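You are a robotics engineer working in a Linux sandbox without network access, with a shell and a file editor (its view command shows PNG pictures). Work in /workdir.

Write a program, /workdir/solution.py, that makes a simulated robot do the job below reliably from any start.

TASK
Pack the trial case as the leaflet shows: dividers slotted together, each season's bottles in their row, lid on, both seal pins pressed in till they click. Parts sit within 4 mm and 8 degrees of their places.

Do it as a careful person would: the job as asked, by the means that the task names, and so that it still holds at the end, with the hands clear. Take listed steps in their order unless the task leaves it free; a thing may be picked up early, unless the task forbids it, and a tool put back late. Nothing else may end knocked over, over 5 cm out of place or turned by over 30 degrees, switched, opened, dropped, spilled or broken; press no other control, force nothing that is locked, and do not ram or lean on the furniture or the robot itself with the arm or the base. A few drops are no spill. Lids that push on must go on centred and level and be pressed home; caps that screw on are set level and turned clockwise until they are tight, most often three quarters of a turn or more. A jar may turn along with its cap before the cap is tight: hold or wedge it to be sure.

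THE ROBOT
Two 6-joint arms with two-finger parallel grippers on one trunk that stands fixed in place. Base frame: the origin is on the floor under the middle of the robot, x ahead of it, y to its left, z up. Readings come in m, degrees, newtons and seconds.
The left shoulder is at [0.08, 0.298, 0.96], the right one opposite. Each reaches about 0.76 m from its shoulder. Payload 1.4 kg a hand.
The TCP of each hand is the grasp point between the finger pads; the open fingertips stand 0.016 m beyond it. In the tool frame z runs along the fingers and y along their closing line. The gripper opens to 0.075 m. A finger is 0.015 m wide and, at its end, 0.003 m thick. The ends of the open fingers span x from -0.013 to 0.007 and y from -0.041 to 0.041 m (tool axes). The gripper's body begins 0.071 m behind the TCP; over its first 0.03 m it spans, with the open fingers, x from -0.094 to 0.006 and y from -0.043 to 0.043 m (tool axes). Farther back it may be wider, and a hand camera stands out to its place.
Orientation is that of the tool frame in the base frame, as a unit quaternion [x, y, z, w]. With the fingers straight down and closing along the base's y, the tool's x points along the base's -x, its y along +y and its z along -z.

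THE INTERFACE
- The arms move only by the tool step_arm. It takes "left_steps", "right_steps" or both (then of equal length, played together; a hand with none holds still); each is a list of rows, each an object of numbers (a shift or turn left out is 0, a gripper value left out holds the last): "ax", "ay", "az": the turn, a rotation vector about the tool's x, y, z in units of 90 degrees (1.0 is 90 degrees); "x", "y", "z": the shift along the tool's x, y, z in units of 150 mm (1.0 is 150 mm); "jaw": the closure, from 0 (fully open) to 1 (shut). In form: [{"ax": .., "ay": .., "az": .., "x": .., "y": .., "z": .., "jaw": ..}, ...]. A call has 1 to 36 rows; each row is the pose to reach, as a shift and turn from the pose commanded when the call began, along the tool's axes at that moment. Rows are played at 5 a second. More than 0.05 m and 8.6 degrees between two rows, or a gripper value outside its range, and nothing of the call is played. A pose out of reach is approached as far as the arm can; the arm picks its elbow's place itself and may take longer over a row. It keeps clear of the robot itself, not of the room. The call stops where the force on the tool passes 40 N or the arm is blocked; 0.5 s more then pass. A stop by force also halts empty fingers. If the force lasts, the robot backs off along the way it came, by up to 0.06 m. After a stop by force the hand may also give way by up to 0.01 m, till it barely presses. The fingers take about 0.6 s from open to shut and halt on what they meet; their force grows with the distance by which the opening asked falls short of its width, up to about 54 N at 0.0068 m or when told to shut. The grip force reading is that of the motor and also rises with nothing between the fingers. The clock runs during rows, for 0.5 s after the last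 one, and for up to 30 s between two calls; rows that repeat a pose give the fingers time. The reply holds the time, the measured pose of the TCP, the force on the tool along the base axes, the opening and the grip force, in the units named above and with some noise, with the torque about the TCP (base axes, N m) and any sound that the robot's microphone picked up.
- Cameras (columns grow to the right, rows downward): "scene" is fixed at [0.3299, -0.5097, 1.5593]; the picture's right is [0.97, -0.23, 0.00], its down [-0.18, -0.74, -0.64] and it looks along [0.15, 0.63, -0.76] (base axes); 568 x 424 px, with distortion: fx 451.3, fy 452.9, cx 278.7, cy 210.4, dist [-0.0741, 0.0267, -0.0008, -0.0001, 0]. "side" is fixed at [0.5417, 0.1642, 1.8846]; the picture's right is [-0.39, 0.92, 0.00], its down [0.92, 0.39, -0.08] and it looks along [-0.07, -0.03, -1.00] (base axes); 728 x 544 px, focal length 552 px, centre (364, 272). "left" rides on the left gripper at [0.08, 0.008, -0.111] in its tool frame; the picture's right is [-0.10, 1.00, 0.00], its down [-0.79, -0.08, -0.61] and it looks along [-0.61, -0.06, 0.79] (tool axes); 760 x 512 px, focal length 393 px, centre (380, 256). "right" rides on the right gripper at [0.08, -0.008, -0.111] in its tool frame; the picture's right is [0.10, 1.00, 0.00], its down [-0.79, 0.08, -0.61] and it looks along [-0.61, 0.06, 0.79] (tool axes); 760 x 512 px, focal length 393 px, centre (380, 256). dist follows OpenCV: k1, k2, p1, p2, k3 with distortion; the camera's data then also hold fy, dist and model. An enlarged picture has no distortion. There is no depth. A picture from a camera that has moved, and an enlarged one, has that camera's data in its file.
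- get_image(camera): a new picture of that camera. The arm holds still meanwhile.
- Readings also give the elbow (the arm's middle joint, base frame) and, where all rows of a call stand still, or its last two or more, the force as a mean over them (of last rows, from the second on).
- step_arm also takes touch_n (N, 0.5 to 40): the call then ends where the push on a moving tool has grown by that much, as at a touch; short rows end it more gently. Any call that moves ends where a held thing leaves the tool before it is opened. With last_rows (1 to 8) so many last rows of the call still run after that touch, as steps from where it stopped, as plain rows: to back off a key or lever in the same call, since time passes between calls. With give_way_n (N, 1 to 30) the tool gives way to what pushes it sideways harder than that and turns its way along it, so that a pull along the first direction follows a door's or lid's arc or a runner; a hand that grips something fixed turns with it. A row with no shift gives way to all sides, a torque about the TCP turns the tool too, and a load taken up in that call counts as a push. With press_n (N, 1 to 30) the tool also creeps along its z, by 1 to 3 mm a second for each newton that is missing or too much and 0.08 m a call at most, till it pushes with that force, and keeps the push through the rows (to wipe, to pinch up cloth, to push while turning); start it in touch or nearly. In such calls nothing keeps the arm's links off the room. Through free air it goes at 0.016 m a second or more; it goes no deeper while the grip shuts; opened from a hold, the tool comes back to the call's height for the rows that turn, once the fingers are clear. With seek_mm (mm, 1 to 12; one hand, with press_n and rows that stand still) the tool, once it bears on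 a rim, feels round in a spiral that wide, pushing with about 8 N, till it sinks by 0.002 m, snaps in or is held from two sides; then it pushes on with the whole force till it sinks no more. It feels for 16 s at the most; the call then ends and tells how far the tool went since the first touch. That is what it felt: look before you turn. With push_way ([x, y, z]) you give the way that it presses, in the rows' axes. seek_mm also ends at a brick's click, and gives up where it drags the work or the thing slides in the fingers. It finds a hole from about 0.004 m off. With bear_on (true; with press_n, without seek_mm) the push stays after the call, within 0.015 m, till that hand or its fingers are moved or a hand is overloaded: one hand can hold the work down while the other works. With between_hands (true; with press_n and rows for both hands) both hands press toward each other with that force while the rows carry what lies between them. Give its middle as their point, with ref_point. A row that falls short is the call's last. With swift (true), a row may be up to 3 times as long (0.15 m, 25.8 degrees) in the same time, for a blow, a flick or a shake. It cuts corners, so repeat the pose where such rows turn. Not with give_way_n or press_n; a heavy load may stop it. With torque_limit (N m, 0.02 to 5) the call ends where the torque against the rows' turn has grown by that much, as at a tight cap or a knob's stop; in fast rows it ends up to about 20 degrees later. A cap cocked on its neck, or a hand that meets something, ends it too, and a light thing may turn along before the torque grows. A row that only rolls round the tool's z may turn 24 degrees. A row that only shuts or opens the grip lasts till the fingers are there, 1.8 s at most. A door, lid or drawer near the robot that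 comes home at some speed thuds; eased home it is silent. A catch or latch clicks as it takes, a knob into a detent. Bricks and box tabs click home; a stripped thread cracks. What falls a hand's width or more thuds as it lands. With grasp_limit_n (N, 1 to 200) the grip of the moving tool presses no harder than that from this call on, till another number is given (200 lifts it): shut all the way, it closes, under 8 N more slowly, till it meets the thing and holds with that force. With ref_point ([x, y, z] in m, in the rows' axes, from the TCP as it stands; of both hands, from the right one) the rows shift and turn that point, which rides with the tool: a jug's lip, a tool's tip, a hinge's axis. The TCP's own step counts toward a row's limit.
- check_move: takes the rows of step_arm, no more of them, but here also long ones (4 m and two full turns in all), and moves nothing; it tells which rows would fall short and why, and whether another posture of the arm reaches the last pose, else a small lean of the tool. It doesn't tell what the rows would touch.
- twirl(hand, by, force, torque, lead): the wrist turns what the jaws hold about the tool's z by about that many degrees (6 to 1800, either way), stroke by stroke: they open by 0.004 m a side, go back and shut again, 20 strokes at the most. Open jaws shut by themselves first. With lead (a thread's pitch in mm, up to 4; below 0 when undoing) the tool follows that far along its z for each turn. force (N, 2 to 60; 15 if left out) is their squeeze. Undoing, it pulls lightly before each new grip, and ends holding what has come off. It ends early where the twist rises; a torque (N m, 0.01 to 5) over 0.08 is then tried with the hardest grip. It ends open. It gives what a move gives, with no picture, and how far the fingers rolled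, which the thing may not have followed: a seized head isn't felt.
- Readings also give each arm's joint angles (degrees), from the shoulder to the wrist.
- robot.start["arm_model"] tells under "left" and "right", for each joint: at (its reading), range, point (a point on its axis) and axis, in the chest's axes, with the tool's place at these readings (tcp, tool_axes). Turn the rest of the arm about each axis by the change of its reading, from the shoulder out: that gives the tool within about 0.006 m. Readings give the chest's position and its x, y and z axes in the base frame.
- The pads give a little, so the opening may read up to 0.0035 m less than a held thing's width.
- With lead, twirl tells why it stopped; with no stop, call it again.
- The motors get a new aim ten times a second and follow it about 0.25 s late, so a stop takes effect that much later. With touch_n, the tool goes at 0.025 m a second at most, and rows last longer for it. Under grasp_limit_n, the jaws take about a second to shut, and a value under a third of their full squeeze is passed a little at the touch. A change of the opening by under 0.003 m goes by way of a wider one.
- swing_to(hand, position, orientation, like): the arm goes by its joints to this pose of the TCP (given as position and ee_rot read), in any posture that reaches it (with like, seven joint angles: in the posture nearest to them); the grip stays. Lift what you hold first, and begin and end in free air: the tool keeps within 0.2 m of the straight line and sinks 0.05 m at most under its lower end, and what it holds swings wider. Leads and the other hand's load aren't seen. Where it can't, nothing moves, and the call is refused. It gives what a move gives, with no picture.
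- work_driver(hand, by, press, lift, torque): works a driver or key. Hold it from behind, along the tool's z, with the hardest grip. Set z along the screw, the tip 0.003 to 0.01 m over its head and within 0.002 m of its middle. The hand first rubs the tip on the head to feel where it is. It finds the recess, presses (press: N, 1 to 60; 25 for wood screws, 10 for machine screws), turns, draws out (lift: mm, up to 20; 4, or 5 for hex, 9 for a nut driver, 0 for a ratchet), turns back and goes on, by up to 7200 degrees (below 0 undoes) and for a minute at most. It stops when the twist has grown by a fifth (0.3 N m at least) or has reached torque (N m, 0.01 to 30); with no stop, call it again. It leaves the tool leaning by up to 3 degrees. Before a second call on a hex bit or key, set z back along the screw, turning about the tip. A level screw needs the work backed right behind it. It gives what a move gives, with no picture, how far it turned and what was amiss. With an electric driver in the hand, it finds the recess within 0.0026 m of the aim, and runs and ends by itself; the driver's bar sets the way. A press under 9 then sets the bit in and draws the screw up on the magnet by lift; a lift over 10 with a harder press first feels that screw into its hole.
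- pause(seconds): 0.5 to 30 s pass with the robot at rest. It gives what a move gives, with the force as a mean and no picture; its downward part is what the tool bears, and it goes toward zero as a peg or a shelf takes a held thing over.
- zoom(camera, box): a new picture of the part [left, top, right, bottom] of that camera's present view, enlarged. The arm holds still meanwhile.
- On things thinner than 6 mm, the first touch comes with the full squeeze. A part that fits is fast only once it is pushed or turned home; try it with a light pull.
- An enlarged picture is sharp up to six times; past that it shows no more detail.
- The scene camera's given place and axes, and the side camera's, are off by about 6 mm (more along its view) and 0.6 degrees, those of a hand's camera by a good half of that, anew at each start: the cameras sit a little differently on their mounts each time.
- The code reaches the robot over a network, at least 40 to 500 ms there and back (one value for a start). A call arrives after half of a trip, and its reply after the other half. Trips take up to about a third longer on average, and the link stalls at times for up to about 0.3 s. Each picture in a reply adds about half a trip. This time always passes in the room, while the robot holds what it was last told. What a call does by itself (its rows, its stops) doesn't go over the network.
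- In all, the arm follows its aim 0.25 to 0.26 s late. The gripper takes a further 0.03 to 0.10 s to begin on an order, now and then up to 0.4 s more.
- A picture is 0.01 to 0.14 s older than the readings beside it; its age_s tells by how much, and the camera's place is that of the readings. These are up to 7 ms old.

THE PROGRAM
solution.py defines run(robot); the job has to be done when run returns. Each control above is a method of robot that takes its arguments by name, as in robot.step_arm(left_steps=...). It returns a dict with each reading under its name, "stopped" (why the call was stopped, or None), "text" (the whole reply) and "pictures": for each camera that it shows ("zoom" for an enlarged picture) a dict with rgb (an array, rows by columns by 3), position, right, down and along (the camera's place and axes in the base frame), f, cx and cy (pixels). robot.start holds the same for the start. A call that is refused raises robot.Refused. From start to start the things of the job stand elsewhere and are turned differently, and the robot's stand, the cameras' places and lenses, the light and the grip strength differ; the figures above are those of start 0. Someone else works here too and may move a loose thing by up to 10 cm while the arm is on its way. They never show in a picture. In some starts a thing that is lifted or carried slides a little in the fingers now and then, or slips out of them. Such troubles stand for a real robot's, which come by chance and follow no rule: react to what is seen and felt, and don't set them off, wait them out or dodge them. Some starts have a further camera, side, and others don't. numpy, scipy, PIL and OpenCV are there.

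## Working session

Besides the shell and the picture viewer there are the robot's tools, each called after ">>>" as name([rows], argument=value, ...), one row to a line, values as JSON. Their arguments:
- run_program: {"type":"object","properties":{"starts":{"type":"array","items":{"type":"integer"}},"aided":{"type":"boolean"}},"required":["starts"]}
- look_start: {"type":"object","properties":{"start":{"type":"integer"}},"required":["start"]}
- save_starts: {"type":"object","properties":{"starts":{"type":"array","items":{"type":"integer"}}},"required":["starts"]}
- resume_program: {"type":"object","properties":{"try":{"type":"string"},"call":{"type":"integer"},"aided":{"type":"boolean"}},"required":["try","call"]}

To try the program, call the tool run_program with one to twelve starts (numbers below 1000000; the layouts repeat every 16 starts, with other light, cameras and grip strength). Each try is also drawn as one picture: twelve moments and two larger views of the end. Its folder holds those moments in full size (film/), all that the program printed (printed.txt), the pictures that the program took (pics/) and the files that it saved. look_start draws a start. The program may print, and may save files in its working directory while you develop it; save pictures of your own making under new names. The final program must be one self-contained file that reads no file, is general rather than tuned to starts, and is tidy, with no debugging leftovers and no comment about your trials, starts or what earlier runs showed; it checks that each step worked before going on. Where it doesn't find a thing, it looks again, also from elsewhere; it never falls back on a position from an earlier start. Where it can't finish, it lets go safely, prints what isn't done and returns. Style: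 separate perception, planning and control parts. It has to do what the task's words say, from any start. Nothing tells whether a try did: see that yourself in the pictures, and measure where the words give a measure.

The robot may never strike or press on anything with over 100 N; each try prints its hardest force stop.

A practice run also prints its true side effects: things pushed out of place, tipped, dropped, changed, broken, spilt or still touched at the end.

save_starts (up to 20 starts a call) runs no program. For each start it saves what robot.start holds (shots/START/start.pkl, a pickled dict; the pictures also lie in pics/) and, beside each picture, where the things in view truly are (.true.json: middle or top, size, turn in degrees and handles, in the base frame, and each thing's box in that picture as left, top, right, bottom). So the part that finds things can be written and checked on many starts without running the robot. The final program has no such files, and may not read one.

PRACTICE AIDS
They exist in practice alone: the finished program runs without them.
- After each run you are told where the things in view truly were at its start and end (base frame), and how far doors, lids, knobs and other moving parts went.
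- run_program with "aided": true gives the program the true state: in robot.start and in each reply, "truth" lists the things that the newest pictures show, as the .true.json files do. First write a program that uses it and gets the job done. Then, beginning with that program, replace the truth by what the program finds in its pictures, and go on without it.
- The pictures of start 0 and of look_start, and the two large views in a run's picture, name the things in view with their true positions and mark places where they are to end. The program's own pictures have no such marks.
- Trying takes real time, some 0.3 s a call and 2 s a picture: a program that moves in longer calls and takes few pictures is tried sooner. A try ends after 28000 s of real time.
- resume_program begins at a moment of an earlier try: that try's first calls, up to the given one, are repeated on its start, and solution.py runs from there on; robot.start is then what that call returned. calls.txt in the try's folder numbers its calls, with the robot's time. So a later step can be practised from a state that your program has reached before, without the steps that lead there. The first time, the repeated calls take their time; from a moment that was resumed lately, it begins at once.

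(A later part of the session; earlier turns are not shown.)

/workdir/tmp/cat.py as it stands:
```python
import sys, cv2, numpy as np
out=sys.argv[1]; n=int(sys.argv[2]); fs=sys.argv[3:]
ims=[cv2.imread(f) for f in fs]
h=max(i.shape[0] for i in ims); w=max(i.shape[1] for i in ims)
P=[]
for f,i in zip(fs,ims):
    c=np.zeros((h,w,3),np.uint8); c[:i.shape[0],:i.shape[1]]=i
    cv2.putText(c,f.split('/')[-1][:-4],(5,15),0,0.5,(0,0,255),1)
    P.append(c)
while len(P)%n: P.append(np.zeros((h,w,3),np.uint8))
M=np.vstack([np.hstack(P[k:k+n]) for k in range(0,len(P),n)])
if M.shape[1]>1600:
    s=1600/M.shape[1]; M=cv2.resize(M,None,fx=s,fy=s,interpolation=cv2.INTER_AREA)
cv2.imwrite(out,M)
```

```bash
cd /workdir; python3 - <<'E'
import pickle, numpy as np, json, os, cv2
np.set_printoptions(precision=3,suppress=True,linewidth=200)
ims=[]
for s in sorted(map(int,os.listdir('shots'))):
    d=pickle.load(open(f'shots/{s}/start.pkl','rb'))
    T={}
    for c in d['pictures']:
        t=json.load(open(f'/workdir/shots/{s}/pics/000_{c}.true.json'))
        for th in t['things']: T[(th['name'],tuple(th['centre']))]=th
    if s>=16:
        print(s,s%16,list(d['pictures']),d['pictures']['scene']['position'],d['pictures']['scene']['f'],[k[1] for k in sorted(T) if 'long' in k[0]][:1],d['left_position'],d['right_position'],d['pictures']['left']['f'])
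        ims.append(cv2.resize(d['pictures']['left']['rgb'][:,:,::-1],None,fx=.5,fy=.5,interpolation=cv2.INTER_AREA))
cv2.imwrite('tmp/a.png',np.vstack([np.hstack(ims[k:k+4]) for k in range(0,16,4)]))
E
```

```text
16 0 ['scene', 'right', 'left', 'side'] [0.635 0.813 1.641] 333.5 [(0.493, 0.49, 0.774)] [0.3113, 0.2434, 0.9752] [0.2722, -0.014, 0.9745] 392.7
17 1 ['scene', 'right', 'left', 'side'] [ 0.718 -0.647  1.463] 463.1 [(0.393, 0.54, 0.774)] [0.3248, 0.3216, 1.0256] [0.3093, -0.3708, 0.9719] 392.7
18 2 ['scene', 'right', 'left', 'side'] [0.837 0.892 1.464] 377.9 [(0.443, 0.44, 0.774)] [0.3167, 0.2358, 0.9748] [0.2868, -0.4292, 0.9737] 392.7
19 3 ['scene', 'right', 'left', 'side'] [ 0.739 -0.411  1.751] 436.1 [(0.443, 0.44, 0.774)] [0.3223, 0.2294, 1.0028] [0.2941, -0.4144, 0.9723] 392.7
20 4 ['scene', 'right', 'left', 'side'] [0.189 0.963 1.979] 473.9 [(0.393, 0.44, 0.774)] [0.2064, 0.51, 0.9781] [0.2971, -0.4, 0.971] 392.7
21 5 ['scene', 'right', 'left', 'side'] [ 0.583 -0.658  1.639] 399.4 [(0.493, 0.44, 0.774)] [0.2943, 0.1586, 0.9751] [0.286, -0.4252, 0.9717] 392.7
22 6 ['scene', 'right', 'left', 'side'] [ 0.616 -0.649  1.652] 380.9 [(0.493, 0.39, 0.774)] [0.2935, 0.1609, 1.0024] [0.2665, -0.4616, 1.0222] 392.7
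23 7 ['scene', 'right', 'left', 'side'] [0.092 0.864 1.526] 443.0 [(0.393, 0.54, 0.774)] [0.3079, 0.2427, 0.9744] [0.3013, -0.3965, 1.0008] 392.7
24 8 ['scene', 'right', 'left', 'side'] [0.788 0.882 1.607] 378.2 [(0.443, 0.49, 0.774)] [0.3567, 0.2642, 0.975] [0.3024, -0.3914, 0.995] 392.7
25 9 ['scene', 'right', 'left', 'side'] [ 0.604 -0.78   1.506] 453.4 [(0.493, 0.44, 0.774)] [0.2974, 0.1508, 0.975] [0.279, -0.4368, 0.9739] 392.7
26 10 ['scene', 'right', 'left', 'side'] [0.779 0.935 1.565] 386.0 [(0.443, 0.49, 0.774)] [0.3097, 0.2448, 0.9751] [0.289, -0.4181, 0.9717] 392.7
27 11 ['scene', 'right', 'left', 'side'] [ 0.679 -0.724  1.519] 406.5 [(0.493, 0.44, 0.774)] [0.3216, 0.232, 1.0034] [0.2848, -0.4282, 0.9718] 392.7
28 12 ['scene', 'right', 'left', 'side'] [ 0.844 -0.519  1.637] 445.4 [(0.443, 0.44, 0.774)] [0.3293, 0.2191, 0.9758] [0.2883, -0.419, 0.9968] 392.7
29 13 ['scene', 'right', 'left', 'side'] [ 0.626 -0.831  2.036] 498.1 [(0.493, 0.34, 0.774)] [0.3205, 0.0958, 0.9747] [0.2482, -0.4796, 0.9737] 392.7
30 14 ['scene', 'right', 'left', 'side'] [0.305 1.197 1.865] 500.8 [(0.493, 0.49, 0.774)] [0.2889, 0.1663, 1.0316] [0.2911, -0.4198, 0.9956] 392.7
31 15 ['scene', 'right', 'left', 'side'] [0.297 0.702 1.73 ] 380.2 [(0.493, 0.44, 0.774)] [0.2393, 0.4857, 0.9742] [0.3133, -0.116, 0.9747] 392.7
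1000 8 ['scene', 'right', 'left', 'side'] [ 0.613 -0.667  1.519] 484.7 [(0.443, 0.49, 0.774)] [0.3498, 0.3283, 0.9754] [0.3025, -0.3921, 0.9737] 392.7
54321 1 ['scene', 'right', 'left', 'side'] [ 0.055 -0.363  1.72 ] 530.3 [(0.393, 0.54, 0.774)] [0.3487, 0.3098, 0.9753] [0.3112, -0.3718, 0.9725] 392.7
123456 0 ['scene', 'right', 'left', 'side'] [0.845 1.066 1.857] 483.9 [(0.493, 0.49, 0.774)] [0.3195, 0.2324, 0.9751] [0.2975, -0.4019, 0.9724] 392.7
777777 1 ['scene', 'right', 'left', 'side'] [0.646 1.018 1.579] 367.0 [(0.393, 0.54, 0.774)] [0.2806, 0.2788, 0.9748] [0.3106, -0.3711, 0.9724] 392.7
```

View /workdir/tmp/a.png

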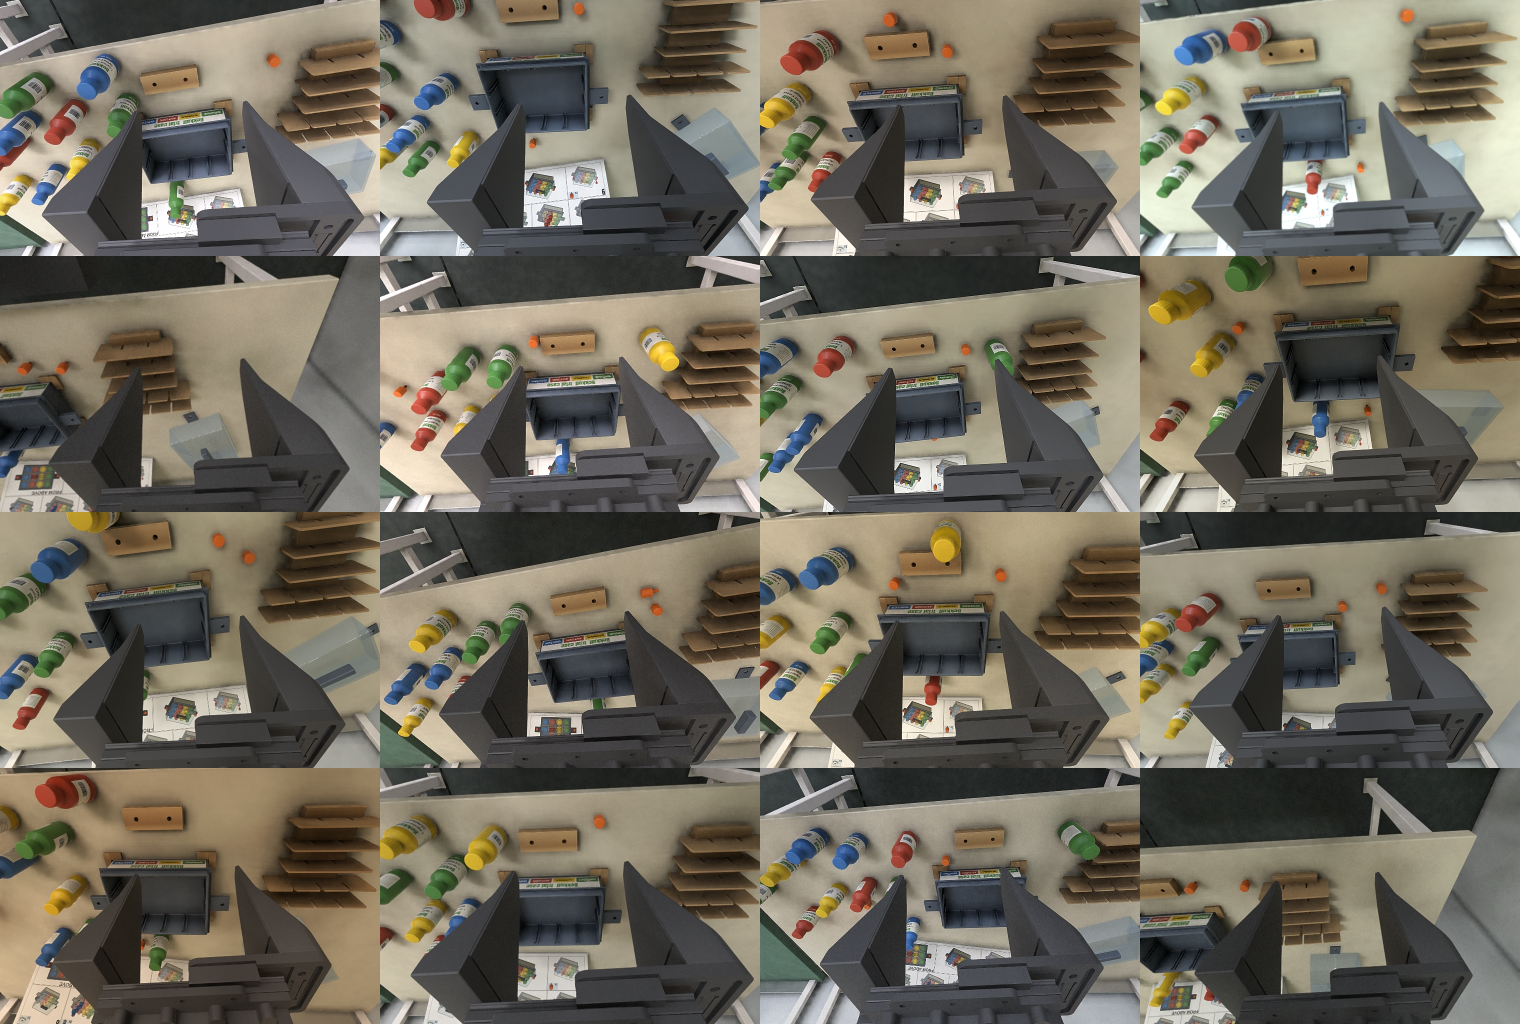

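```bash
cd /workdir; mkdir -p src dev
cat > dev/base.py <<'E'
import numpy as np, cv2, pickle, time
from scipy.spatial.transform import Rotation
np.set_printoptions(precision=4,suppress=True,linewidth=200)
def rot(v): return Rotation.from_rotvec(v).as_matrix()
def rotvec(R): return Rotation.from_matrix(R).as_rotvec()
def pose(p,R=np.eye(3)):
    T=np.eye(4); T[:3,:3]=R; T[:3,3]=p; return T
def inv(T): return pose(-T[:3,:3].T@T[:3,3],T[:3,:3].T)
DOWN=np.diag([-1.,1,-1])
def hand_rot(yaw=0,tilt=0,side=0):
    return rot([0,0,np.radians(yaw)])@rot([0,-np.radians(tilt),0])@rot([np.radians(side),0,0])@DOWN
class Rec:
    def __init__(s,robot):
        s._r=robot; s.log=[]; s.start=robot.start; s.Refused=robot.Refused; s._add('start',{},robot.start)
    def _add(s,n,k,r):
        d={a:b for a,b in r.items() if a!='pictures'}
        d['pictures']={c:{a:b for a,b in p.items() if a!='rgb'} for c,p in r.get('pictures',{}).items()}
        s.log.append((n,k,d))
    def __getattr__(s,n):
        f=getattr(s._r,n)
        def g(**k):
            r=f(**k); s._add(n,k,r); return r
        return g
    def save(s): pickle.dump(s.log,open('log.pkl','wb'))
class Arm:
    def __init__(s,robot,h):
        s.robot=robot; s.h=h; s.read(robot.start); s.cmd=s.T.copy()
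    def read(s,r):
        s.r=r; s.T=pose(r[s.h+'_position'],Rotation.from_quat(r[s.h+'_ee_rot']).as_matrix()); s.F=np.array(r[s.h+'_wrist_force'])
    def go(s,T,step=0.035,jaw=None,hold=0,**kw):
        A=s.cmd; dp=T[:3,3]-A[:3,3]; dr=rotvec(A[:3,:3].T@T[:3,:3])
        n=int(max(1,np.ceil(np.linalg.norm(dp)/step),np.ceil(np.degrees(np.linalg.norm(dr))/7.5)))
        P=[pose(A[:3,3]+dp*i/n,A[:3,:3]@rot(dr*i/n)) for i in range(1,n+1)]+[T]*hold
        while P:
            rows=[]
            for Q in P[:36]:
                D=inv(s.cmd)@Q; t=D[:3,3]/0.15; a=rotvec(D[:3,:3])/(np.pi/2)
                row=dict(zip(['x','y','z','ax','ay','az'],map(float,[*t,*a])))
                if jaw is not None: row['jaw']=jaw
                rows.append(row)
            r=s.robot.step_arm(**{s.h+'_steps':rows},**kw); s.read(r); s.cmd=Q; P=P[36:]
            if r['stopped']:
                print('STOP',r['stopped']); s.cmd=s.T.copy(); break
        return r
    def err(s,T=None):
        T=s.cmd if T is None else T
        return np.round(np.r_[(s.T[:3,3]-T[:3,3])*1000,np.degrees(rotvec(s.T[:3,:3]@T[:3,:3].T))],1)
def run(robot):
    robot=Rec(robot)
    try: main(robot)
    finally: robot.save()
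E
cat > dev/e1.py <<'E'
def main(robot):
    tr=robot.start['truth']
    L=min([t['centre'] for t in tr if t['name']=='long divider'])
    C=np.array([L[0]+0.007,L[1]-0.25,0.74])
    a=Arm(robot,'left'); b=Arm(robot,'right')
    b.go(pose([0.27,-0.4,0.975],hand_rot()))
    def shot(p,yaw=0,tilt=0,side=0,jaw=None):
        a.go(pose(C+p,hand_rot(yaw,tilt,side)),jaw=jaw,hold=2)
        print(len(robot.log),p,yaw,tilt,a.err(),a.F,a.r['left_joint angles'])
        r=robot.get_image(camera='left')
        return r
    r=shot([-0.03,0,0.19],0,15)
    print(r['text'])
    shot([0.0,0,0.14],0,0)
    shot([0.0,0,0.14],0,15)
    shot([0.0,0,0.14],0,30)
    shot([0.06,0,0.14],0,30)
    shot([0.0,0,0.14],40,10)
    shot([0.0,0,0.14],90,0,-10)
    shot([0.0,0,0.14],-40,10)
    shot([0.0,0,0.14],-90,10)
    shot([-0.023,0,0.125],-90,0)
    shot([0.023,0,0.125],-90,15)
    shot([0.0,0.046,0.125],0,15)
    shot([0.0,-0.046,0.125],0,15)
    shot([0.03,0,0.09],0,25)
    robot.zoom(camera='left',box=[285,150,475,278])
    shot([0.0,0.0,0.14],0,15,jaw=0.96)
    shot([0.0,0.0,0.14],0,15,jaw=0.6)
    shot([-0.1,0.12,0.17],0,0,jaw=0)
    shot([-0.05,0.25,0.14],0,10)
    shot([-0.12,0.25,0.10],0,30)
    shot([0.0,0.25,0.12],0,25)
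    shot([0.0,0.25,0.14],-90,0)
    shot([0.007,0.25,0.10],-90,0)
    shot([0.007,0.25,0.14],-90,0)
    shot([0.007,0.25,0.14],90,0)
    shot([0.15,0.28,0.18],20,30)
    shot([0,0,0.14],0,15)
    for ax in range(3):
        for d in [1]*6+[-1]*8:
            T=a.cmd.copy(); T[ax,3]+=d*0.001; a.go(T); print(ax,d,a.T[:3,3],a.err(),a.F)
E
cat dev/base.py dev/e1.py > solution.py
```

```text
(no output)
```

>>> run_program(starts=[1,2,0], aided=true)

```text
start 1: the program ran to its end; ended at 98 s after 96 calls; force stops 0; side effects: none; picture: runs/005_start1/film.png
truly, at the start (base frame, m): long divider middle [0.393, 0.54, 0.774], turned -90.0 degrees; long divider middle [0.429, 0.54, 0.774], turned -90.0 degrees; short divider middle [0.285, 0.54, 0.774], turned -90.0 degrees; short divider middle [0.321, 0.54, 0.774], turned -90.0 degrees; short divider middle [0.357, 0.54, 0.774], turned -90.0 degrees; spring feed bottle middle [0.575, -0.063, 0.789], turned 94.0 degrees; spring feed bottle middle [0.373, -0.059, 0.789], turned -84.0 degrees; spring feed bottle middle [0.442, -0.272, 0.789], turned 157.0 degrees; summer feed bottle middle [0.549, -0.127, 0.789], turned -77.0 degrees; summer feed bottle middle [0.551, 0.05, 0.789], turned 57.0 degrees; summer feed bottle middle [0.27, -0.232, 0.789], turned 90.0 degrees; autumn feed bottle middle [0.237, -0.001, 0.789], turned 98.0 degrees; autumn feed bottle middle [0.464, -0.12, 0.789], turned 80.0 degrees; autumn feed bottle middle [0.264, 0.132, 0.789], turned -160.0 degrees; winter feed bottle middle [0.498, -0.053, 0.789], turned 166.0 degrees; winter feed bottle middle [0.403, 0.057, 0.789], turned 149.0 degrees
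truly, at the end (base frame, m): long divider middle [0.393, 0.54, 0.774], turned -90.0 degrees; long divider middle [0.429, 0.54, 0.774], turned -90.0 degrees; short divider middle [0.285, 0.54, 0.774], turned -90.0 degrees; short divider middle [0.321, 0.54, 0.774], turned -90.0 degrees; short divider middle [0.357, 0.54, 0.774], turned -90.0 degrees; spring feed bottle middle [0.575, -0.063, 0.789], turned 94.0 degrees; spring feed bottle middle [0.373, -0.059, 0.789], turned -84.0 degrees; spring feed bottle middle [0.442, -0.272, 0.789], turned 157.0 degrees; summer feed bottle middle [0.549, -0.127, 0.789], turned -77.0 degrees; summer feed bottle middle [0.551, 0.05, 0.789], turned 57.0 degrees; summer feed bottle middle [0.27, -0.232, 0.789], turned 90.0 degrees; autumn feed bottle middle [0.237, -0.001, 0.789], turned 98.0 degrees; autumn feed bottle middle [0.464, -0.12, 0.789], turned 80.0 degrees; autumn feed bottle middle [0.264, 0.132, 0.789], turned -160.0 degrees; winter feed bottle middle [0.498, -0.053, 0.789], turned 166.0 degrees; winter feed bottle middle [0.403, 0.057, 0.789], turned 149.0 degrees
83 0.8791] [10.  -1.7 -0.9 -0.2  0.2  1.8] [2.5 0.5 0.6]
0 -1 [0.4109 0.2879 0.8791] [ 9.9 -2.1 -0.9 -0.2  0.2  1.8] [1.7 0.4 0.6]
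0 -1 [0.4089 0.2876 0.878 ] [ 8.9 -2.4 -2.  -0.2  0.3  1.7] [ 0.7  1.1 -1.7]
0 -1 [0.4086 0.2888 0.8783] [ 9.6 -1.2 -1.7 -0.1  0.2  1.9] [ 6.3  0.4 -0.3]
0 -1 [0.4078 0.2878 0.8787] [ 9.8 -2.2 -1.3 -0.2  0.2  1.7] [-0.3  0.1  2.2]
1 1 [0.4076 0.2883 0.8789] [ 9.6 -2.7 -1.1 -0.2  0.2  1.8] [ 0.8  0.2 -0.1]
1 1 [0.4076 0.289  0.8789] [ 9.6 -3.  -1.1 -0.2  0.2  1.8] [ 1.5 -0.5  0.4]
1 1 [0.4076 0.2894 0.8789] [ 9.6 -3.6 -1.1 -0.2  0.2  1.8] [ 1.3 -0.2 -0.5]
1 1 [0.4066 0.2908 0.8788] [ 8.6 -3.2 -1.2 -0.1  0.2  1.8] [ 5.6 -0.3  0.5]
1 1 [0.4066 0.2919 0.8785] [ 8.6 -3.1 -1.5 -0.1  0.2  1.8] [ 0.7 -0.4  0.2]
1 1 [0.4067 0.2926 0.8787] [ 8.7 -3.4 -1.3  0.   0.3  1.7] [-4.   1.5 -0.5]
1 -1 [0.4067 0.2929 0.8788] [ 8.7 -2.1 -1.2 -0.   0.2  1.8] [ 0.4  0.2 -0.4]
1 -1 [0.4066 0.2917 0.8789] [ 8.6 -2.3 -1.1  0.   0.2  1.7] [-0.6  0.9 -0.9]
1 -1 [0.4066 0.2913 0.879 ] [ 8.6 -1.7 -1.   0.   0.2  1.7] [ 1.4 -1.1  0. ]
1 -1 [0.4067 0.2897 0.8788] [ 8.7 -2.3 -1.2 -0.1  0.2  1.7] [ 2.7 -0.4  0.2]
1 -1 [0.4069 0.2885 0.8789] [ 8.9 -2.5 -1.1 -0.1  0.2  1.7] [-1.9  0.3 -1.1]
1 -1 [0.4069 0.2885 0.879 ] [ 8.9 -1.5 -1.  -0.1  0.2  1.7] [-1.2  0.3  0.1]
1 -1 [0.4069 0.2866 0.879 ] [ 8.9 -2.4 -1.  -0.1  0.2  1.7] [-3.3  1.2 -0.6]
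1 -1 [0.407  0.2855 0.8791] [ 9.  -2.5 -0.9 -0.1  0.1  1.7] [-0.3  0.6 -0.7]
2 1 [0.4063 0.2856 0.8794] [ 8.3 -2.4 -1.6 -0.1  0.3  1.8] [ 1.2  0.1 -1.4]
2 1 [0.4062 0.2856 0.8792] [ 8.2 -2.4 -2.8 -0.1  0.3  1.8] [-0.3 -0.5 -0.5]
2 1 [0.4069 0.2859 0.8804] [ 8.9 -2.1 -2.6 -0.1  0.3  1.8] [ 1.3  1.2 -0.3]
2 1 [0.4065 0.2856 0.8811] [ 8.5 -2.4 -2.9 -0.2  0.3  1.7] [-1.4  0.7 -2.2]
2 1 [0.4066 0.2856 0.8826] [ 8.6 -2.4 -2.4 -0.1  0.4  1.8] [-0.4 -0.7 -0.8]
2 1 [0.4066 0.2856 0.8826] [ 8.6 -2.4 -3.4 -0.1  0.4  1.8] [-0.6 -0.2 -1.4]
2 -1 [0.4067 0.2856 0.8826] [ 8.7 -2.4 -2.4 -0.1  0.4  1.8] [ 0.2  0.1 -0.8]
2 -1 [0.4067 0.2856 0.8825] [ 8.7 -2.4 -1.5 -0.1  0.4  1.8] [ 0.   0.1 -0.9]
2 -1 [0.4071 0.2856 0.8825] [ 9.1 -2.4 -0.5 -0.1  0.3  1.8] [ 0.4  0.5 -0.3]
2 -1 [0.4076 0.2859 0.8821] [ 9.6 -2.1  0.1 -0.2  0.2  1.8] [0.8 0.2 0.6]
2 -1 [0.4074 0.2868 0.8815] [ 9.4 -1.2  0.5 -0.1  0.1  1.9] [ 4.8 -0.8  0. ]
2 -1 [0.4079 0.286  0.8806] [ 9.9 -2.   0.6 -0.2 -0.1  1.8] [1.9 0.  0.5]
2 -1 [0.4071 0.2859 0.8796] [ 9.1 -2.1  0.6 -0.2 -0.1  1.8] [ 0.9 -1.   0.1]
2 -1 [0.408  0.2855 0.8791] [10.  -2.5  1.1 -0.2 -0.1  1.7] [-0.3 -0.3  1.6]

start 2: the program ran to its end; ended at 126 s after 96 calls; force stops 0; side effects: none; picture: runs/005_start2/film.png
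truly, at the start (base frame, m): long divider middle [0.443, 0.44, 0.774], turned -90.0 degrees; long divider middle [0.479, 0.44, 0.774], turned -90.0 degrees; short divider middle [0.335, 0.44, 0.774], turned -90.0 degrees; short divider middle [0.371, 0.44, 0.774], turned -90.0 degrees; short divider middle [0.407, 0.44, 0.774], turned -90.0 degrees; spring feed bottle middle [0.572, -0.158, 0.789], turned 140.0 degrees; spring feed bottle middle [0.48, -0.069, 0.789], turned -33.0 degrees; spring feed bottle middle [0.503, -0.242, 0.789], turned -35.0 degrees; summer feed bottle middle [0.348, -0.21, 0.789], turned 43.0 degrees; summer feed bottle middle [0.403, -0.061, 0.789], turned -158.0 degrees; summer feed bottle middle [0.498, -0.384, 0.789], turned -126.0 degrees; autumn feed bottle middle [0.603, 0.017, 0.789], turned -63.0 degrees; autumn feed bottle middle [0.588, -0.08, 0.789], turned -100.0 degrees; autumn feed bottle middle [0.32, 0.031, 0.789], turned 177.0 degrees; winter feed bottle middle [0.439, -0.142, 0.789], turned 10.0 degrees; winter feed bottle middle [0.617, -0.236, 0.789], turned 149.0 degrees
truly, at the end (base frame, m): long divider middle [0.443, 0.44, 0.774], turned -90.0 degrees; long divider middle [0.479, 0.44, 0.774], turned -90.0 degrees; short divider middle [0.335, 0.44, 0.774], turned -90.0 degrees; short divider middle [0.371, 0.44, 0.774], turned -90.0 degrees; short divider middle [0.407, 0.44, 0.774], turned -90.0 degrees; spring feed bottle middle [0.572, -0.158, 0.789], turned 140.0 degrees; spring feed bottle middle [0.48, -0.069, 0.789], turned -33.0 degrees; spring feed bottle middle [0.503, -0.242, 0.789], turned -35.0 degrees; summer feed bottle middle [0.348, -0.21, 0.789], turned 43.0 degrees; summer feed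 bottle middle [0.403, -0.061, 0.789], turned -158.0 degrees; summer feed bottle middle [0.498, -0.384, 0.789], turned -126.0 degrees; autumn feed bottle middle [0.603, 0.017, 0.789], turned -63.0 degrees; autumn feed bottle middle [0.588, -0.08, 0.789], turned -100.0 degrees; autumn feed bottle middle [0.32, 0.031, 0.789], turned 177.0 degrees; winter feed bottle middle [0.439, -0.142, 0.789], turned 10.0 degrees; winter feed bottle middle [0.617, -0.236, 0.789], turned 149.0 degrees
.1893 0.8775] [ 0.6 -0.7 -2.5 -0.1  0.3  0.1] [ 2.1 -0.9 -0.4]
0 -1 [0.4512 0.1887 0.878 ] [ 0.2 -1.3 -2.  -0.1  0.2 -0. ] [ 2.7  0.  -2.3]
0 -1 [0.4501 0.1894 0.8782] [ 0.1 -0.6 -1.8 -0.1  0.3 -0. ] [ 1.6 -1.1 -0.9]
0 -1 [0.4489 0.19   0.8773] [-0.1  0.  -2.7 -0.1  0.3  0.1] [ 1.4  0.1 -0.1]
0 -1 [0.4481 0.1897 0.8775] [ 0.1 -0.3 -2.5 -0.1  0.3 -0. ] [ 1.9 -0.4 -0.3]
1 1 [0.4481 0.1907 0.8777] [ 0.1 -0.3 -2.3 -0.1  0.4  0.1] [ 2.3 -0.5 -1. ]
1 1 [0.448  0.1911 0.8779] [ 0.  -0.9 -2.1 -0.1  0.3  0.1] [ 3.  -0.8 -0.7]
1 1 [0.4481 0.1913 0.8778] [ 0.1 -1.7 -2.2 -0.1  0.3  0.1] [ 2.7 -1.3 -0.4]
1 1 [0.4484 0.1926 0.8776] [ 0.4 -1.4 -2.4 -0.   0.4  0.1] [ 2.6 -1.5  0.6]
1 1 [0.4483 0.1928 0.8775] [ 0.3 -2.2 -2.5 -0.   0.4  0.1] [ 2.2 -0.1 -0.3]
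1 1 [0.4476 0.1951 0.8779] [-0.4 -0.9 -2.1 -0.   0.3  0.1] [-1.8  0.6 -1.4]
1 -1 [0.4476 0.1951 0.8779] [-0.4  0.1 -2.1 -0.   0.3  0.1] [ 0.4 -0.5 -0.5]
1 -1 [0.4475 0.1942 0.878 ] [-0.5  0.2 -2.   0.   0.3  0. ] [ 1.4 -0.8 -0.8]
1 -1 [0.4471 0.1933 0.878 ] [-0.9  0.3 -2.   0.   0.3  0. ] [ 0.6  0.2 -0.3]
1 -1 [0.4472 0.1918 0.8784] [-0.8 -0.2 -1.6 -0.   0.3  0.1] [-0.9  0.1 -0.3]
1 -1 [0.4472 0.1918 0.8785] [-0.8  0.8 -1.5 -0.   0.3  0.1] [-0.8  0.2 -1.3]
1 -1 [0.4475 0.1906 0.8788] [-0.5  0.6 -1.2 -0.1  0.2 -0. ] [-0.8  0.  -0.8]
1 -1 [0.4484 0.1901 0.8799] [ 0.4  1.1 -0.1 -0.2 -0.1 -0. ] [-1.8  2.  -2.3]
1 -1 [0.448  0.188  0.8801] [ 0.   0.   0.1 -0.2 -0.1 -0. ] [0.  0.8 0.1]
2 1 [0.448  0.1882 0.8808] [ 0.   0.2 -0.2 -0.2 -0.1 -0. ] [-1.6  0.6 -0.3]
2 1 [0.448  0.188  0.8813] [ 0.   0.  -0.7 -0.2  0.1  0.1] [-1.   0.4 -0.2]
2 1 [0.4473 0.1881 0.8813] [-0.7  0.1 -1.7 -0.2  0.2 -0. ] [-0.3  0.  -0.7]
2 1 [0.4475 0.1881 0.8823] [-0.5  0.1 -1.7 -0.2  0.2 -0. ] [ 0.5  0.4 -0.6]
2 1 [0.4477 0.1882 0.8838] [-0.3  0.2 -1.2 -0.2  0.3 -0. ] [-0.8 -0.1 -0.9]
2 1 [0.4477 0.1881 0.8838] [-0.3  0.1 -2.2 -0.2  0.3 -0. ] [ 0.  -0.2 -0.8]
2 -1 [0.4478 0.1881 0.8838] [-0.2  0.1 -1.2 -0.2  0.3 -0. ] [-0.9 -0.2 -0.3]
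2 -1 [0.4478 0.1878 0.8837] [-0.2 -0.2 -0.3 -0.2  0.2  0.1] [ 1.6 -0.4  0.6]
2 -1 [0.4476 0.1872 0.8825] [-0.4 -0.8 -0.5 -0.2  0.1 -0. ] [2.2 0.9 1.7]
2 -1 [0.4477 0.1875 0.8827] [-0.3 -0.5  0.7 -0.2  0.1 -0. ] [ 1.1 -1.   0.2]
2 -1 [0.4478 0.1877 0.882 ] [-0.2 -0.3  1.  -0.2  0.1  0.1] [1.1 0.3 1.1]
2 -1 [0.4483 0.1877 0.8818] [ 0.3 -0.3  1.8 -0.2  0.1  0.1] [1.1 0.  0.3]
2 -1 [0.4485 0.1876 0.8813] [ 0.5 -0.4  2.3 -0.2 -0.1 -0. ] [0.3 0.  0.8]
2 -1 [0.4489 0.1875 0.8807] [ 0.9 -0.5  2.7 -0.3 -0.2 -0. ] [-3.1  0.4  0.4]

start 0: the program ran to its end; ended at 101 s after 96 calls; force stops 0; side effects: none; picture: runs/005_start0/film.png
truly, at the start (base frame, m): long divider middle [0.493, 0.49, 0.774], turned -90.0 degrees; long divider middle [0.529, 0.49, 0.774], turned -90.0 degrees; short divider middle [0.385, 0.49, 0.774], turned -90.0 degrees; short divider middle [0.421, 0.49, 0.774], turned -90.0 degrees; short divider middle [0.457, 0.49, 0.774], turned -90.0 degrees; spring feed bottle middle [0.698, 0.146, 0.789], turned 110.0 degrees; spring feed bottle middle [0.347, -0.034, 0.789], turned 94.0 degrees; spring feed bottle middle [0.413, 0.107, 0.789], turned -147.0 degrees; summer feed bottle middle [0.6, -0.257, 0.789], turned 162.0 degrees; summer feed bottle middle [0.51, -0.019, 0.789], turned -108.0 degrees; summer feed bottle middle [0.333, -0.167, 0.789], turned -94.0 degrees; autumn feed bottle middle [0.464, -0.163, 0.789], turned -9.0 degrees; autumn feed bottle middle [0.409, 0.002, 0.789], turned 98.0 degrees; autumn feed bottle middle [0.628, 0.01, 0.789], turned -15.0 degrees; winter feed bottle middle [0.576, -0.141, 0.789], turned -46.0 degrees; winter feed bottle middle [0.337, 0.099, 0.789], turned -119.0 degrees
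truly, at the end (base frame, m): long divider middle [0.493, 0.49, 0.774], turned -90.0 degrees; long divider middle [0.529, 0.49, 0.774], turned -90.0 degrees; short divider middle [0.385, 0.49, 0.774], turned -90.0 degrees; short divider middle [0.421, 0.49, 0.774], turned -90.0 degrees; short divider middle [0.457, 0.49, 0.774], turned -90.0 degrees; spring feed bottle middle [0.698, 0.146, 0.789], turned 110.0 degrees; spring feed bottle middle [0.347, -0.034, 0.789], turned 94.0 degrees; spring feed bottle middle [0.413, 0.107, 0.789], turned -147.0 degrees; summer feed bottle middle [0.6, -0.257, 0.789], turned 162.0 degrees; summer feed bottle middle [0.51, -0.019, 0.789], turned -108.0 degrees; summer feed bottle middle [0.333, -0.167, 0.789], turned -94.0 degrees; autumn feed bottle middle [0.464, -0.163, 0.789], turned -9.0 degrees; autumn feed bottle middle [0.409, 0.002, 0.789], turned 98.0 degrees; autumn feed bottle middle [0.628, 0.01, 0.789], turned -15.0 degrees; winter feed bottle middle [0.576, -0.141, 0.789], turned -46.0 degrees; winter feed bottle middle [0.337, 0.099, 0.789], turned -119.0 degrees
  34.5 -12.5  -8.7 -99.9] [-1.9  0.  -0.3]
0 -1 [0.4489 0.3587 0.9158] [-50.1 118.7  35.8 -12.3  -8.8 -99.7] [-2.5 -0.9 -0.4]
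0 -1 [0.4492 0.3595 0.9158] [-48.8 119.5  35.8 -12.2  -8.9 -99.5] [-2.6 -1.5 -0.8]
1 1 [0.4508 0.3596 0.9155] [-47.2 118.6  35.5 -12.1  -8.9 -99.7] [-1.3 -0.9 -1. ]
1 1 [0.4513 0.3593 0.9155] [-46.7 117.3  35.5 -12.1  -8.9 -99.7] [-0.3 -0.9  0.4]
1 1 [0.4524 0.3588 0.9154] [-45.6 115.8  35.4 -12.1  -8.9 -99.7] [-5.2 -1.8 -2.3]
1 1 [0.4538 0.3597 0.9155] [-44.2 115.7  35.5 -12.1  -8.9 -99.7] [-5.2 -1.8 -1.2]
1 1 [0.4546 0.3597 0.9159] [-43.4 114.7  35.9 -12.1  -9.  -99.8] [-6.1 -1.6 -1.4]
1 1 [0.4555 0.3592 0.9162] [-42.5 113.2  36.2 -12.1  -9.  -99.8] [-4.8 -1.5 -1.1]
1 -1 [0.4555 0.3603 0.9162] [-42.5 115.3  36.2 -11.9  -9.  -99.8] [-0.2 -0.8  0. ]
1 -1 [0.455  0.3606 0.9162] [-43.  116.6  36.2 -12.1  -8.9 -99.7] [ 0.6 -0.7  0.9]
1 -1 [0.4521 0.3599 0.9134] [-45.9 116.9  33.4 -12.6  -8.7 -99.6] [ 1.8 -1.6  1.1]
1 -1 [0.452  0.3598 0.9134] [-46.  117.8  33.4 -12.6  -8.7 -99.6] [ 1.3 -0.1 -0.5]
1 -1 [0.4513 0.3596 0.9137] [-46.7 118.6  33.7 -12.6  -8.7 -99.6] [1.8 0.7 0. ]
1 -1 [0.45   0.3594 0.9134] [-48.  119.4  33.4 -12.6  -8.8 -99.5] [7.8 2.  1.1]
1 -1 [0.449  0.3599 0.9136] [-49.  120.9  33.6 -12.6  -8.6 -99.4] [3.2 0.7 0.4]
1 -1 [0.4483 0.3597 0.9128] [-49.7 121.7  32.8 -12.9  -8.7 -99.5] [ 2.6  0.2 -0.6]
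2 1 [0.4481 0.3595 0.9136] [-49.9 121.5  32.6 -12.9  -8.7 -99.5] [-0.8 -0.5 -0.4]
2 1 [0.4483 0.3602 0.9145] [-49.7 122.2  32.5 -12.6  -8.6 -99.4] [-0.7 -0.7 -0.8]
2 1 [0.4486 0.3601 0.9155] [-49.4 122.1  32.5 -12.6  -8.6 -99.4] [-0.6 -0.9 -0.8]
2 1 [0.4485 0.3602 0.916 ] [-49.5 122.2  32.  -12.6  -8.6 -99.4] [-0.6 -1.2 -0.9]
2 1 [0.448  0.3596 0.9168] [-50.  121.6  31.8 -12.8  -8.7 -99.5] [-6.1 -3.  -1.9]
2 1 [0.4478 0.361  0.9177] [-50.2 123.   31.7 -12.8  -8.7 -99.3] [-6.6 -3.2 -2.6]
2 -1 [0.448  0.3605 0.9182] [-50.  122.5  33.2 -12.8  -8.8 -99.4] [ 0.7 -0.6 -0.5]
2 -1 [0.4483 0.3606 0.9181] [-49.7 122.6  34.1 -12.6  -8.6 -99.4] [1.1 0.3 0.4]
2 -1 [0.4479 0.3607 0.9168] [-50.1 122.7  33.8 -12.8  -8.8 -99.4] [ 1.6 -0.4  0.4]
2 -1 [0.4481 0.3606 0.916 ] [-49.9 122.6  34.  -12.6  -8.6 -99.4] [1.  0.1 0.6]
2 -1 [0.4483 0.3601 0.9148] [-49.7 122.1  33.8 -12.6  -8.8 -99.4] [1.9 0.6 0.6]
2 -1 [0.4469 0.36   0.9135] [-51.1 122.   33.5 -12.8  -8.8 -99.4] [3.1 0.3 0.5]
2 -1 [0.4472 0.3597 0.912 ] [-50.8 121.7  33.  -12.8  -8.8 -99.4] [ 0.5 -1.   2. ]
2 -1 [0.4468 0.3594 0.9106] [-51.2 121.4  32.6 -12.9  -8.7 -99.5] [-3.9 -1.6 -1.1]
```

```bash
cd /workdir; head -28 runs/005_start2/printed.txt | cut -c1-170; R=runs/005_start2/pics; ls $R | head -12; python3 tmp/cat.py tmp/a.png 2 $R/003_left.png $R/011_left.png $R/021_left.png $R/030_zoom.png $R/032_left.png $R/042_left.png
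```

```text
3 [-0.03, 0, 0.19] 0 15 [-2.4 -0.6  1.1 -0.1  0.2 -0. ] [-1.5  1.1 -0.1] [17.1, 19.0, 0.0, 92.6, 54.1, 94.2, 16.6]
taken
5 [0.0, 0, 0.14] 0 0 [-2.5 -1.3  1.5  0.1 -0.2  0. ] [-1.7  0.2 -1.1] [14.5, 41.6, 0.0, 70.3, 67.9, 90.1, 14.5]
7 [0.0, 0, 0.14] 0 15 [ 0.9  0.1 -1.4 -0.2  0.2 -0. ] [ 1.5 -0.6 -0.5] [15.6, 28.3, 0.0, 91.5, 45.9, 93.8, 15.1]
9 [0.0, 0, 0.14] 0 30 [ 0.8  0.2 -1.4 -0.3  0.2 -0.2] [ 1.7  0.5 -0.2] [17.5, 17.0, 0.0, 110.8, 23.5, 98.3, 15.3]
11 [0.06, 0, 0.14] 0 30 [-1.2 -1.8 -0.8 -0.1 -0.3 -0. ] [-1.8  0.7  0.2] [15.5, 28.0, 0.0, 95.1, 27.6, 97.6, 13.5]
13 [0.0, 0, 0.14] 40 10 [-1.8 -2.5  0.7  0.2 -0.1 -0.4] [ 5.1 -1.1  0.3] [14.6, 31.8, 0.0, 85.4, 56.9, 98.3, 53.7]
15 [0.0, 0, 0.14] 90 0 [ 0.2 -0.8 -0.9  0.1  0.3 -0.2] [ 0.9 -0.5 -0.7] [10.5, 22.2, 0.0, 102.0, 46.2, 91.8, 100.1]
17 [0.0, 0, 0.14] -40 10 [ 0.6  0.2  0.1  0.  -0.1  0.2] [ 0.4 -0.7  0.5] [16.5, 32.3, 0.0, 84.9, 53.5, 86.1, -22.9]
19 [0.0, 0, 0.14] -90 10 [ 0.4  1.3 -0.3  0.3  0.1  0.2] [-0.8 -0.6  0.2] [17.7, 32.2, 0.0, 84.9, 59.9, 80.8, -71.9]
21 [-0.023, 0, 0.125] -90 0 [ 0.5  0.7 -0.6 -0.1  0.2 -0.1] [ 2.8 -0.5 -0.8] [22.6, 31.9, 0.0, 90.2, 58.1, 89.8, -67.6]
23 [0.023, 0, 0.125] -90 15 [-2.   0.8  3.1  0.3 -0.2  0. ] [-2.7  0.4  0.5] [14.9, 35.8, 0.0, 81.8, 58.3, 75.8, -74.5]
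25 [0.0, 0.046, 0.125] 0 15 [-0.3 -1.3 -1.   0.   0.2 -0.3] [ 0.5 -0.5  0.3] [9.6, 27.1, 0.0, 97.0, 41.4, 92.4, 8.9]
27 [0.0, -0.046, 0.125] 0 15 [-2.6 -0.2  3.6 -0.1 -0.2 -0.4] [0.4 0.4 0.1] [22.0, 31.3, 0.0, 89.4, 45.1, 95.4, 21.0]
29 [0.03, 0, 0.09] 0 25 [-0.3 -1.4  1.1 -0.1  0.4 -0.1] [ 1.6 -0.6 -0.5] [15.8, 30.4, 0.0, 101.5, 24.3, 96.3, 14.4]
32 [0.0, 0.0, 0.14] 0 15 [-3.  -0.4 -1.   0.   0.2  0. ] [ 1.4 -1.1 -0.4] [15.9, 27.6, 0.0, 92.6, 45.5, 94.1, 15.4]
34 [0.0, 0.0, 0.14] 0 15 [-2.9 -0.5  1.1  0.1  0.3  0. ] [-0.8 -0.5 -0.4] [15.9, 27.6, 0.0, 92.1, 46.2, 94.1, 15.4]
36 [-0.1, 0.12, 0.17] 0 0 [-0.4 -0.2 -1.6  0.   0.  -0.1] [ 0.9 -0.2 -0.2] [-1.7, 15.4, 0.0, 103.4, 61.1, 90.0, -1.8]
38 [-0.05, 0.25, 0.14] 0 10 [-1.7 -4.1 -0.1  0.4  0.1  0.2] [-2.7 -0.5  0.3] [-20.9, 23.7, 0.0, 98.0, 49.0, 86.9, -20.5]
40 [-0.12, 0.25, 0.1] 0 30 [ 0.5 -0.7 -0.8  0.2  0.3  0.2] [3.  0.7 1. ] [-31.5, 2.5, 0.0, 138.3, 13.1, 75.2, -28.0]
42 [0.0, 0.25, 0.12] 0 25 [ 1.5 -2.  -0.4  0.   0.  -0.1] [-1.7 -0.3 -0.5] [-21.0, 24.1, 0.0, 104.1, 28.3, 81.2, -19.3]
44 [0.0, 0.25, 0.14] -90 0 [ 0.8  0.2  0.3 -0.3 -0.2  0.2] [ 0.6  0.6 -0.2] [-14.0, 31.6, 0.0, 86.8, 61.5, 89.7, -103.8]
46 [0.007, 0.25, 0.1] -90 0 [ 2.2  0.4 -0.1 -0.2 -0.4 -0.2] [-0.8  0.8  3.3] [-13.7, 36.0, 0.0, 89.5, 54.2, 89.7, -103.8]
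48 [0.007, 0.25, 0.14] -90 0 [ 0.4 -0.4 -3.9 -0.3  0.3 -0.2] [ 0.4 -0.1 -0.6] [-13.6, 33.6, 0.0, 84.7, 62.1, 89.8, -103.7]
50 [0.007, 0.25, 0.14] 90 0 [-0.2 -1.4 -2.9 -0.4  0.4 -0.5] [1.  0.6 0.2] [-24.7, 40.4, 0.0, 73.4, 66.8, 89.9, 64.8]
52 [0.15, 0.28, 0.18] 20 30 [-1.9  0.2  1.8  0.1  0.1  0.4] [-2.5 -0.3 -0.8] [-17.2, 54.0, 0.0, 41.4, 54.8, 91.8, 2.8]
54 [0, 0, 0.14] 0 15 [-0.1 -1.2 -3.2 -0.1  0.1  0.1] [ 2.7 -0.3  0. ] [15.9, 28.2, 0.0, 92.1, 45.2, 93.9, 15.4]
0 1 [0.4493 0.1893 0.8765] [-1.7 -0.7 -3.5 -0.1  0.3  0.1] [-0.6  0.8 -0.8]
000_left.json
000_left.png
000_right.json
000_right.png
000_scene.json
000_scene.png
000_side.json
000_side.png
003_left.json
003_left.png
006_left.json
006_left.png[ WARN:0@0.034] global loadsave.cpp:275 findDecoder imread_('runs/005_start2/pics/011_left.png'): can't open/read file: check file path/integrity
[ WARN:0@0.049] global loadsave.cpp:275 findDecoder imread_('runs/005_start2/pics/030_zoom.png'): can't open/read file: check file path/integrity
[ WARN:0@0.049] global loadsave.cpp:275 findDecoder imread_('runs/005_start2/pics/032_left.png'): can't open/read file: check file path/integrity
[ WARN:0@0.049] global loadsave.cpp:275 findDecoder imread_('runs/005_start2/pics/042_left.png'): can't open/read file: check file path/integrity
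Traceback (most recent call last):
  File "/workdir/tmp/cat.py", line 4, in <module>
    h=max(i.shape[0] for i in ims); w=max(i.shape[1] for i in ims)
  File "/workdir/tmp/cat.py", line 4, in <genexpr>
    h=max(i.shape[0] for i in ims); w=max(i.shape[1] for i in ims)
          ^^^^^^^
AttributeError: 'NoneType' object has no attribute 'shape'
```

View /workdir/tmp/a.png

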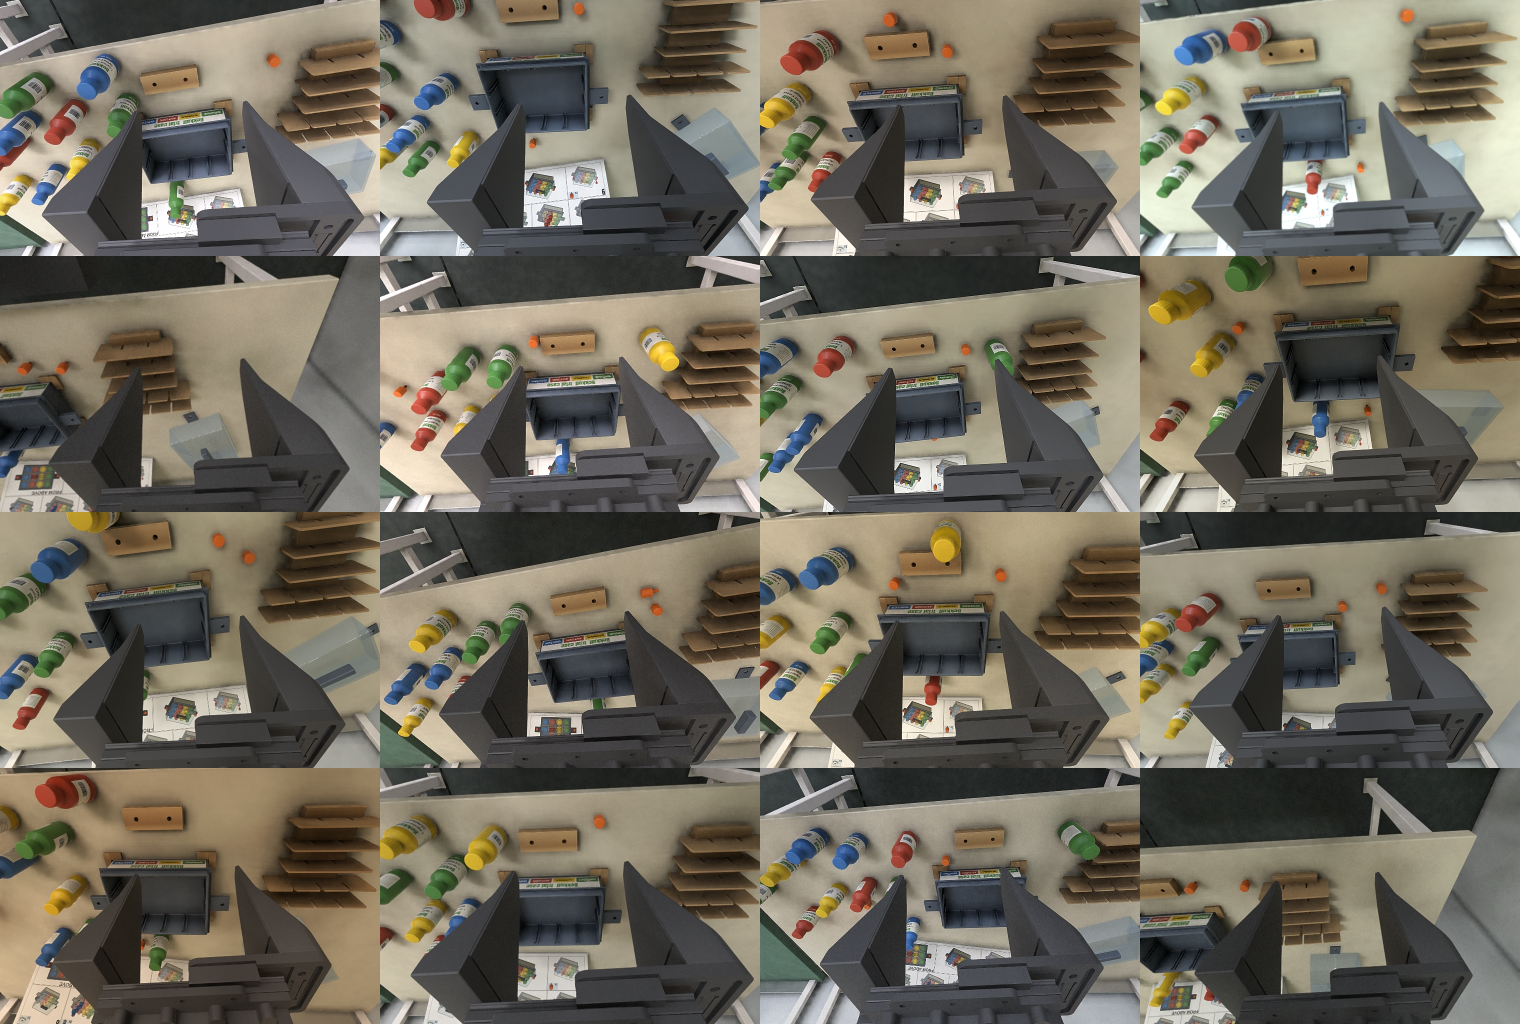

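```bash
cd /workdir; R=runs/005_start2/pics; ls $R | grep png | tr '\n' ' '; du -sh runs/005_start2; df -h . | tail -1
```

```text
000_left.png 000_right.png 000_scene.png 000_side.png 003_left.png 006_left.png 008_left.png 010_left.png 013_left.png 015_left.png 018_left.png 021_left.png 023_left.png 026_left.png 028_left.png 031_left.png 033_left.png 035_left.png 036_zoom.png 039_left.png 041_left.png 044_left.png 046_left.png 049_left.png 051_left.png 054_left.png 056_left.png 058_left.png 061_left.png 063_left.png 066_left.png 21M	runs/005_start2
/dev/vda        252G  1.7G   80G   3% /
```

```bash
cd /workdir; R=runs/005_start2/pics; python3 tmp/cat.py tmp/a.png 2 $R/008_left.png $R/026_left.png $R/036_zoom.png $R/039_left.png $R/049_left.png $R/056_left.png
```

```text
(no output)
```

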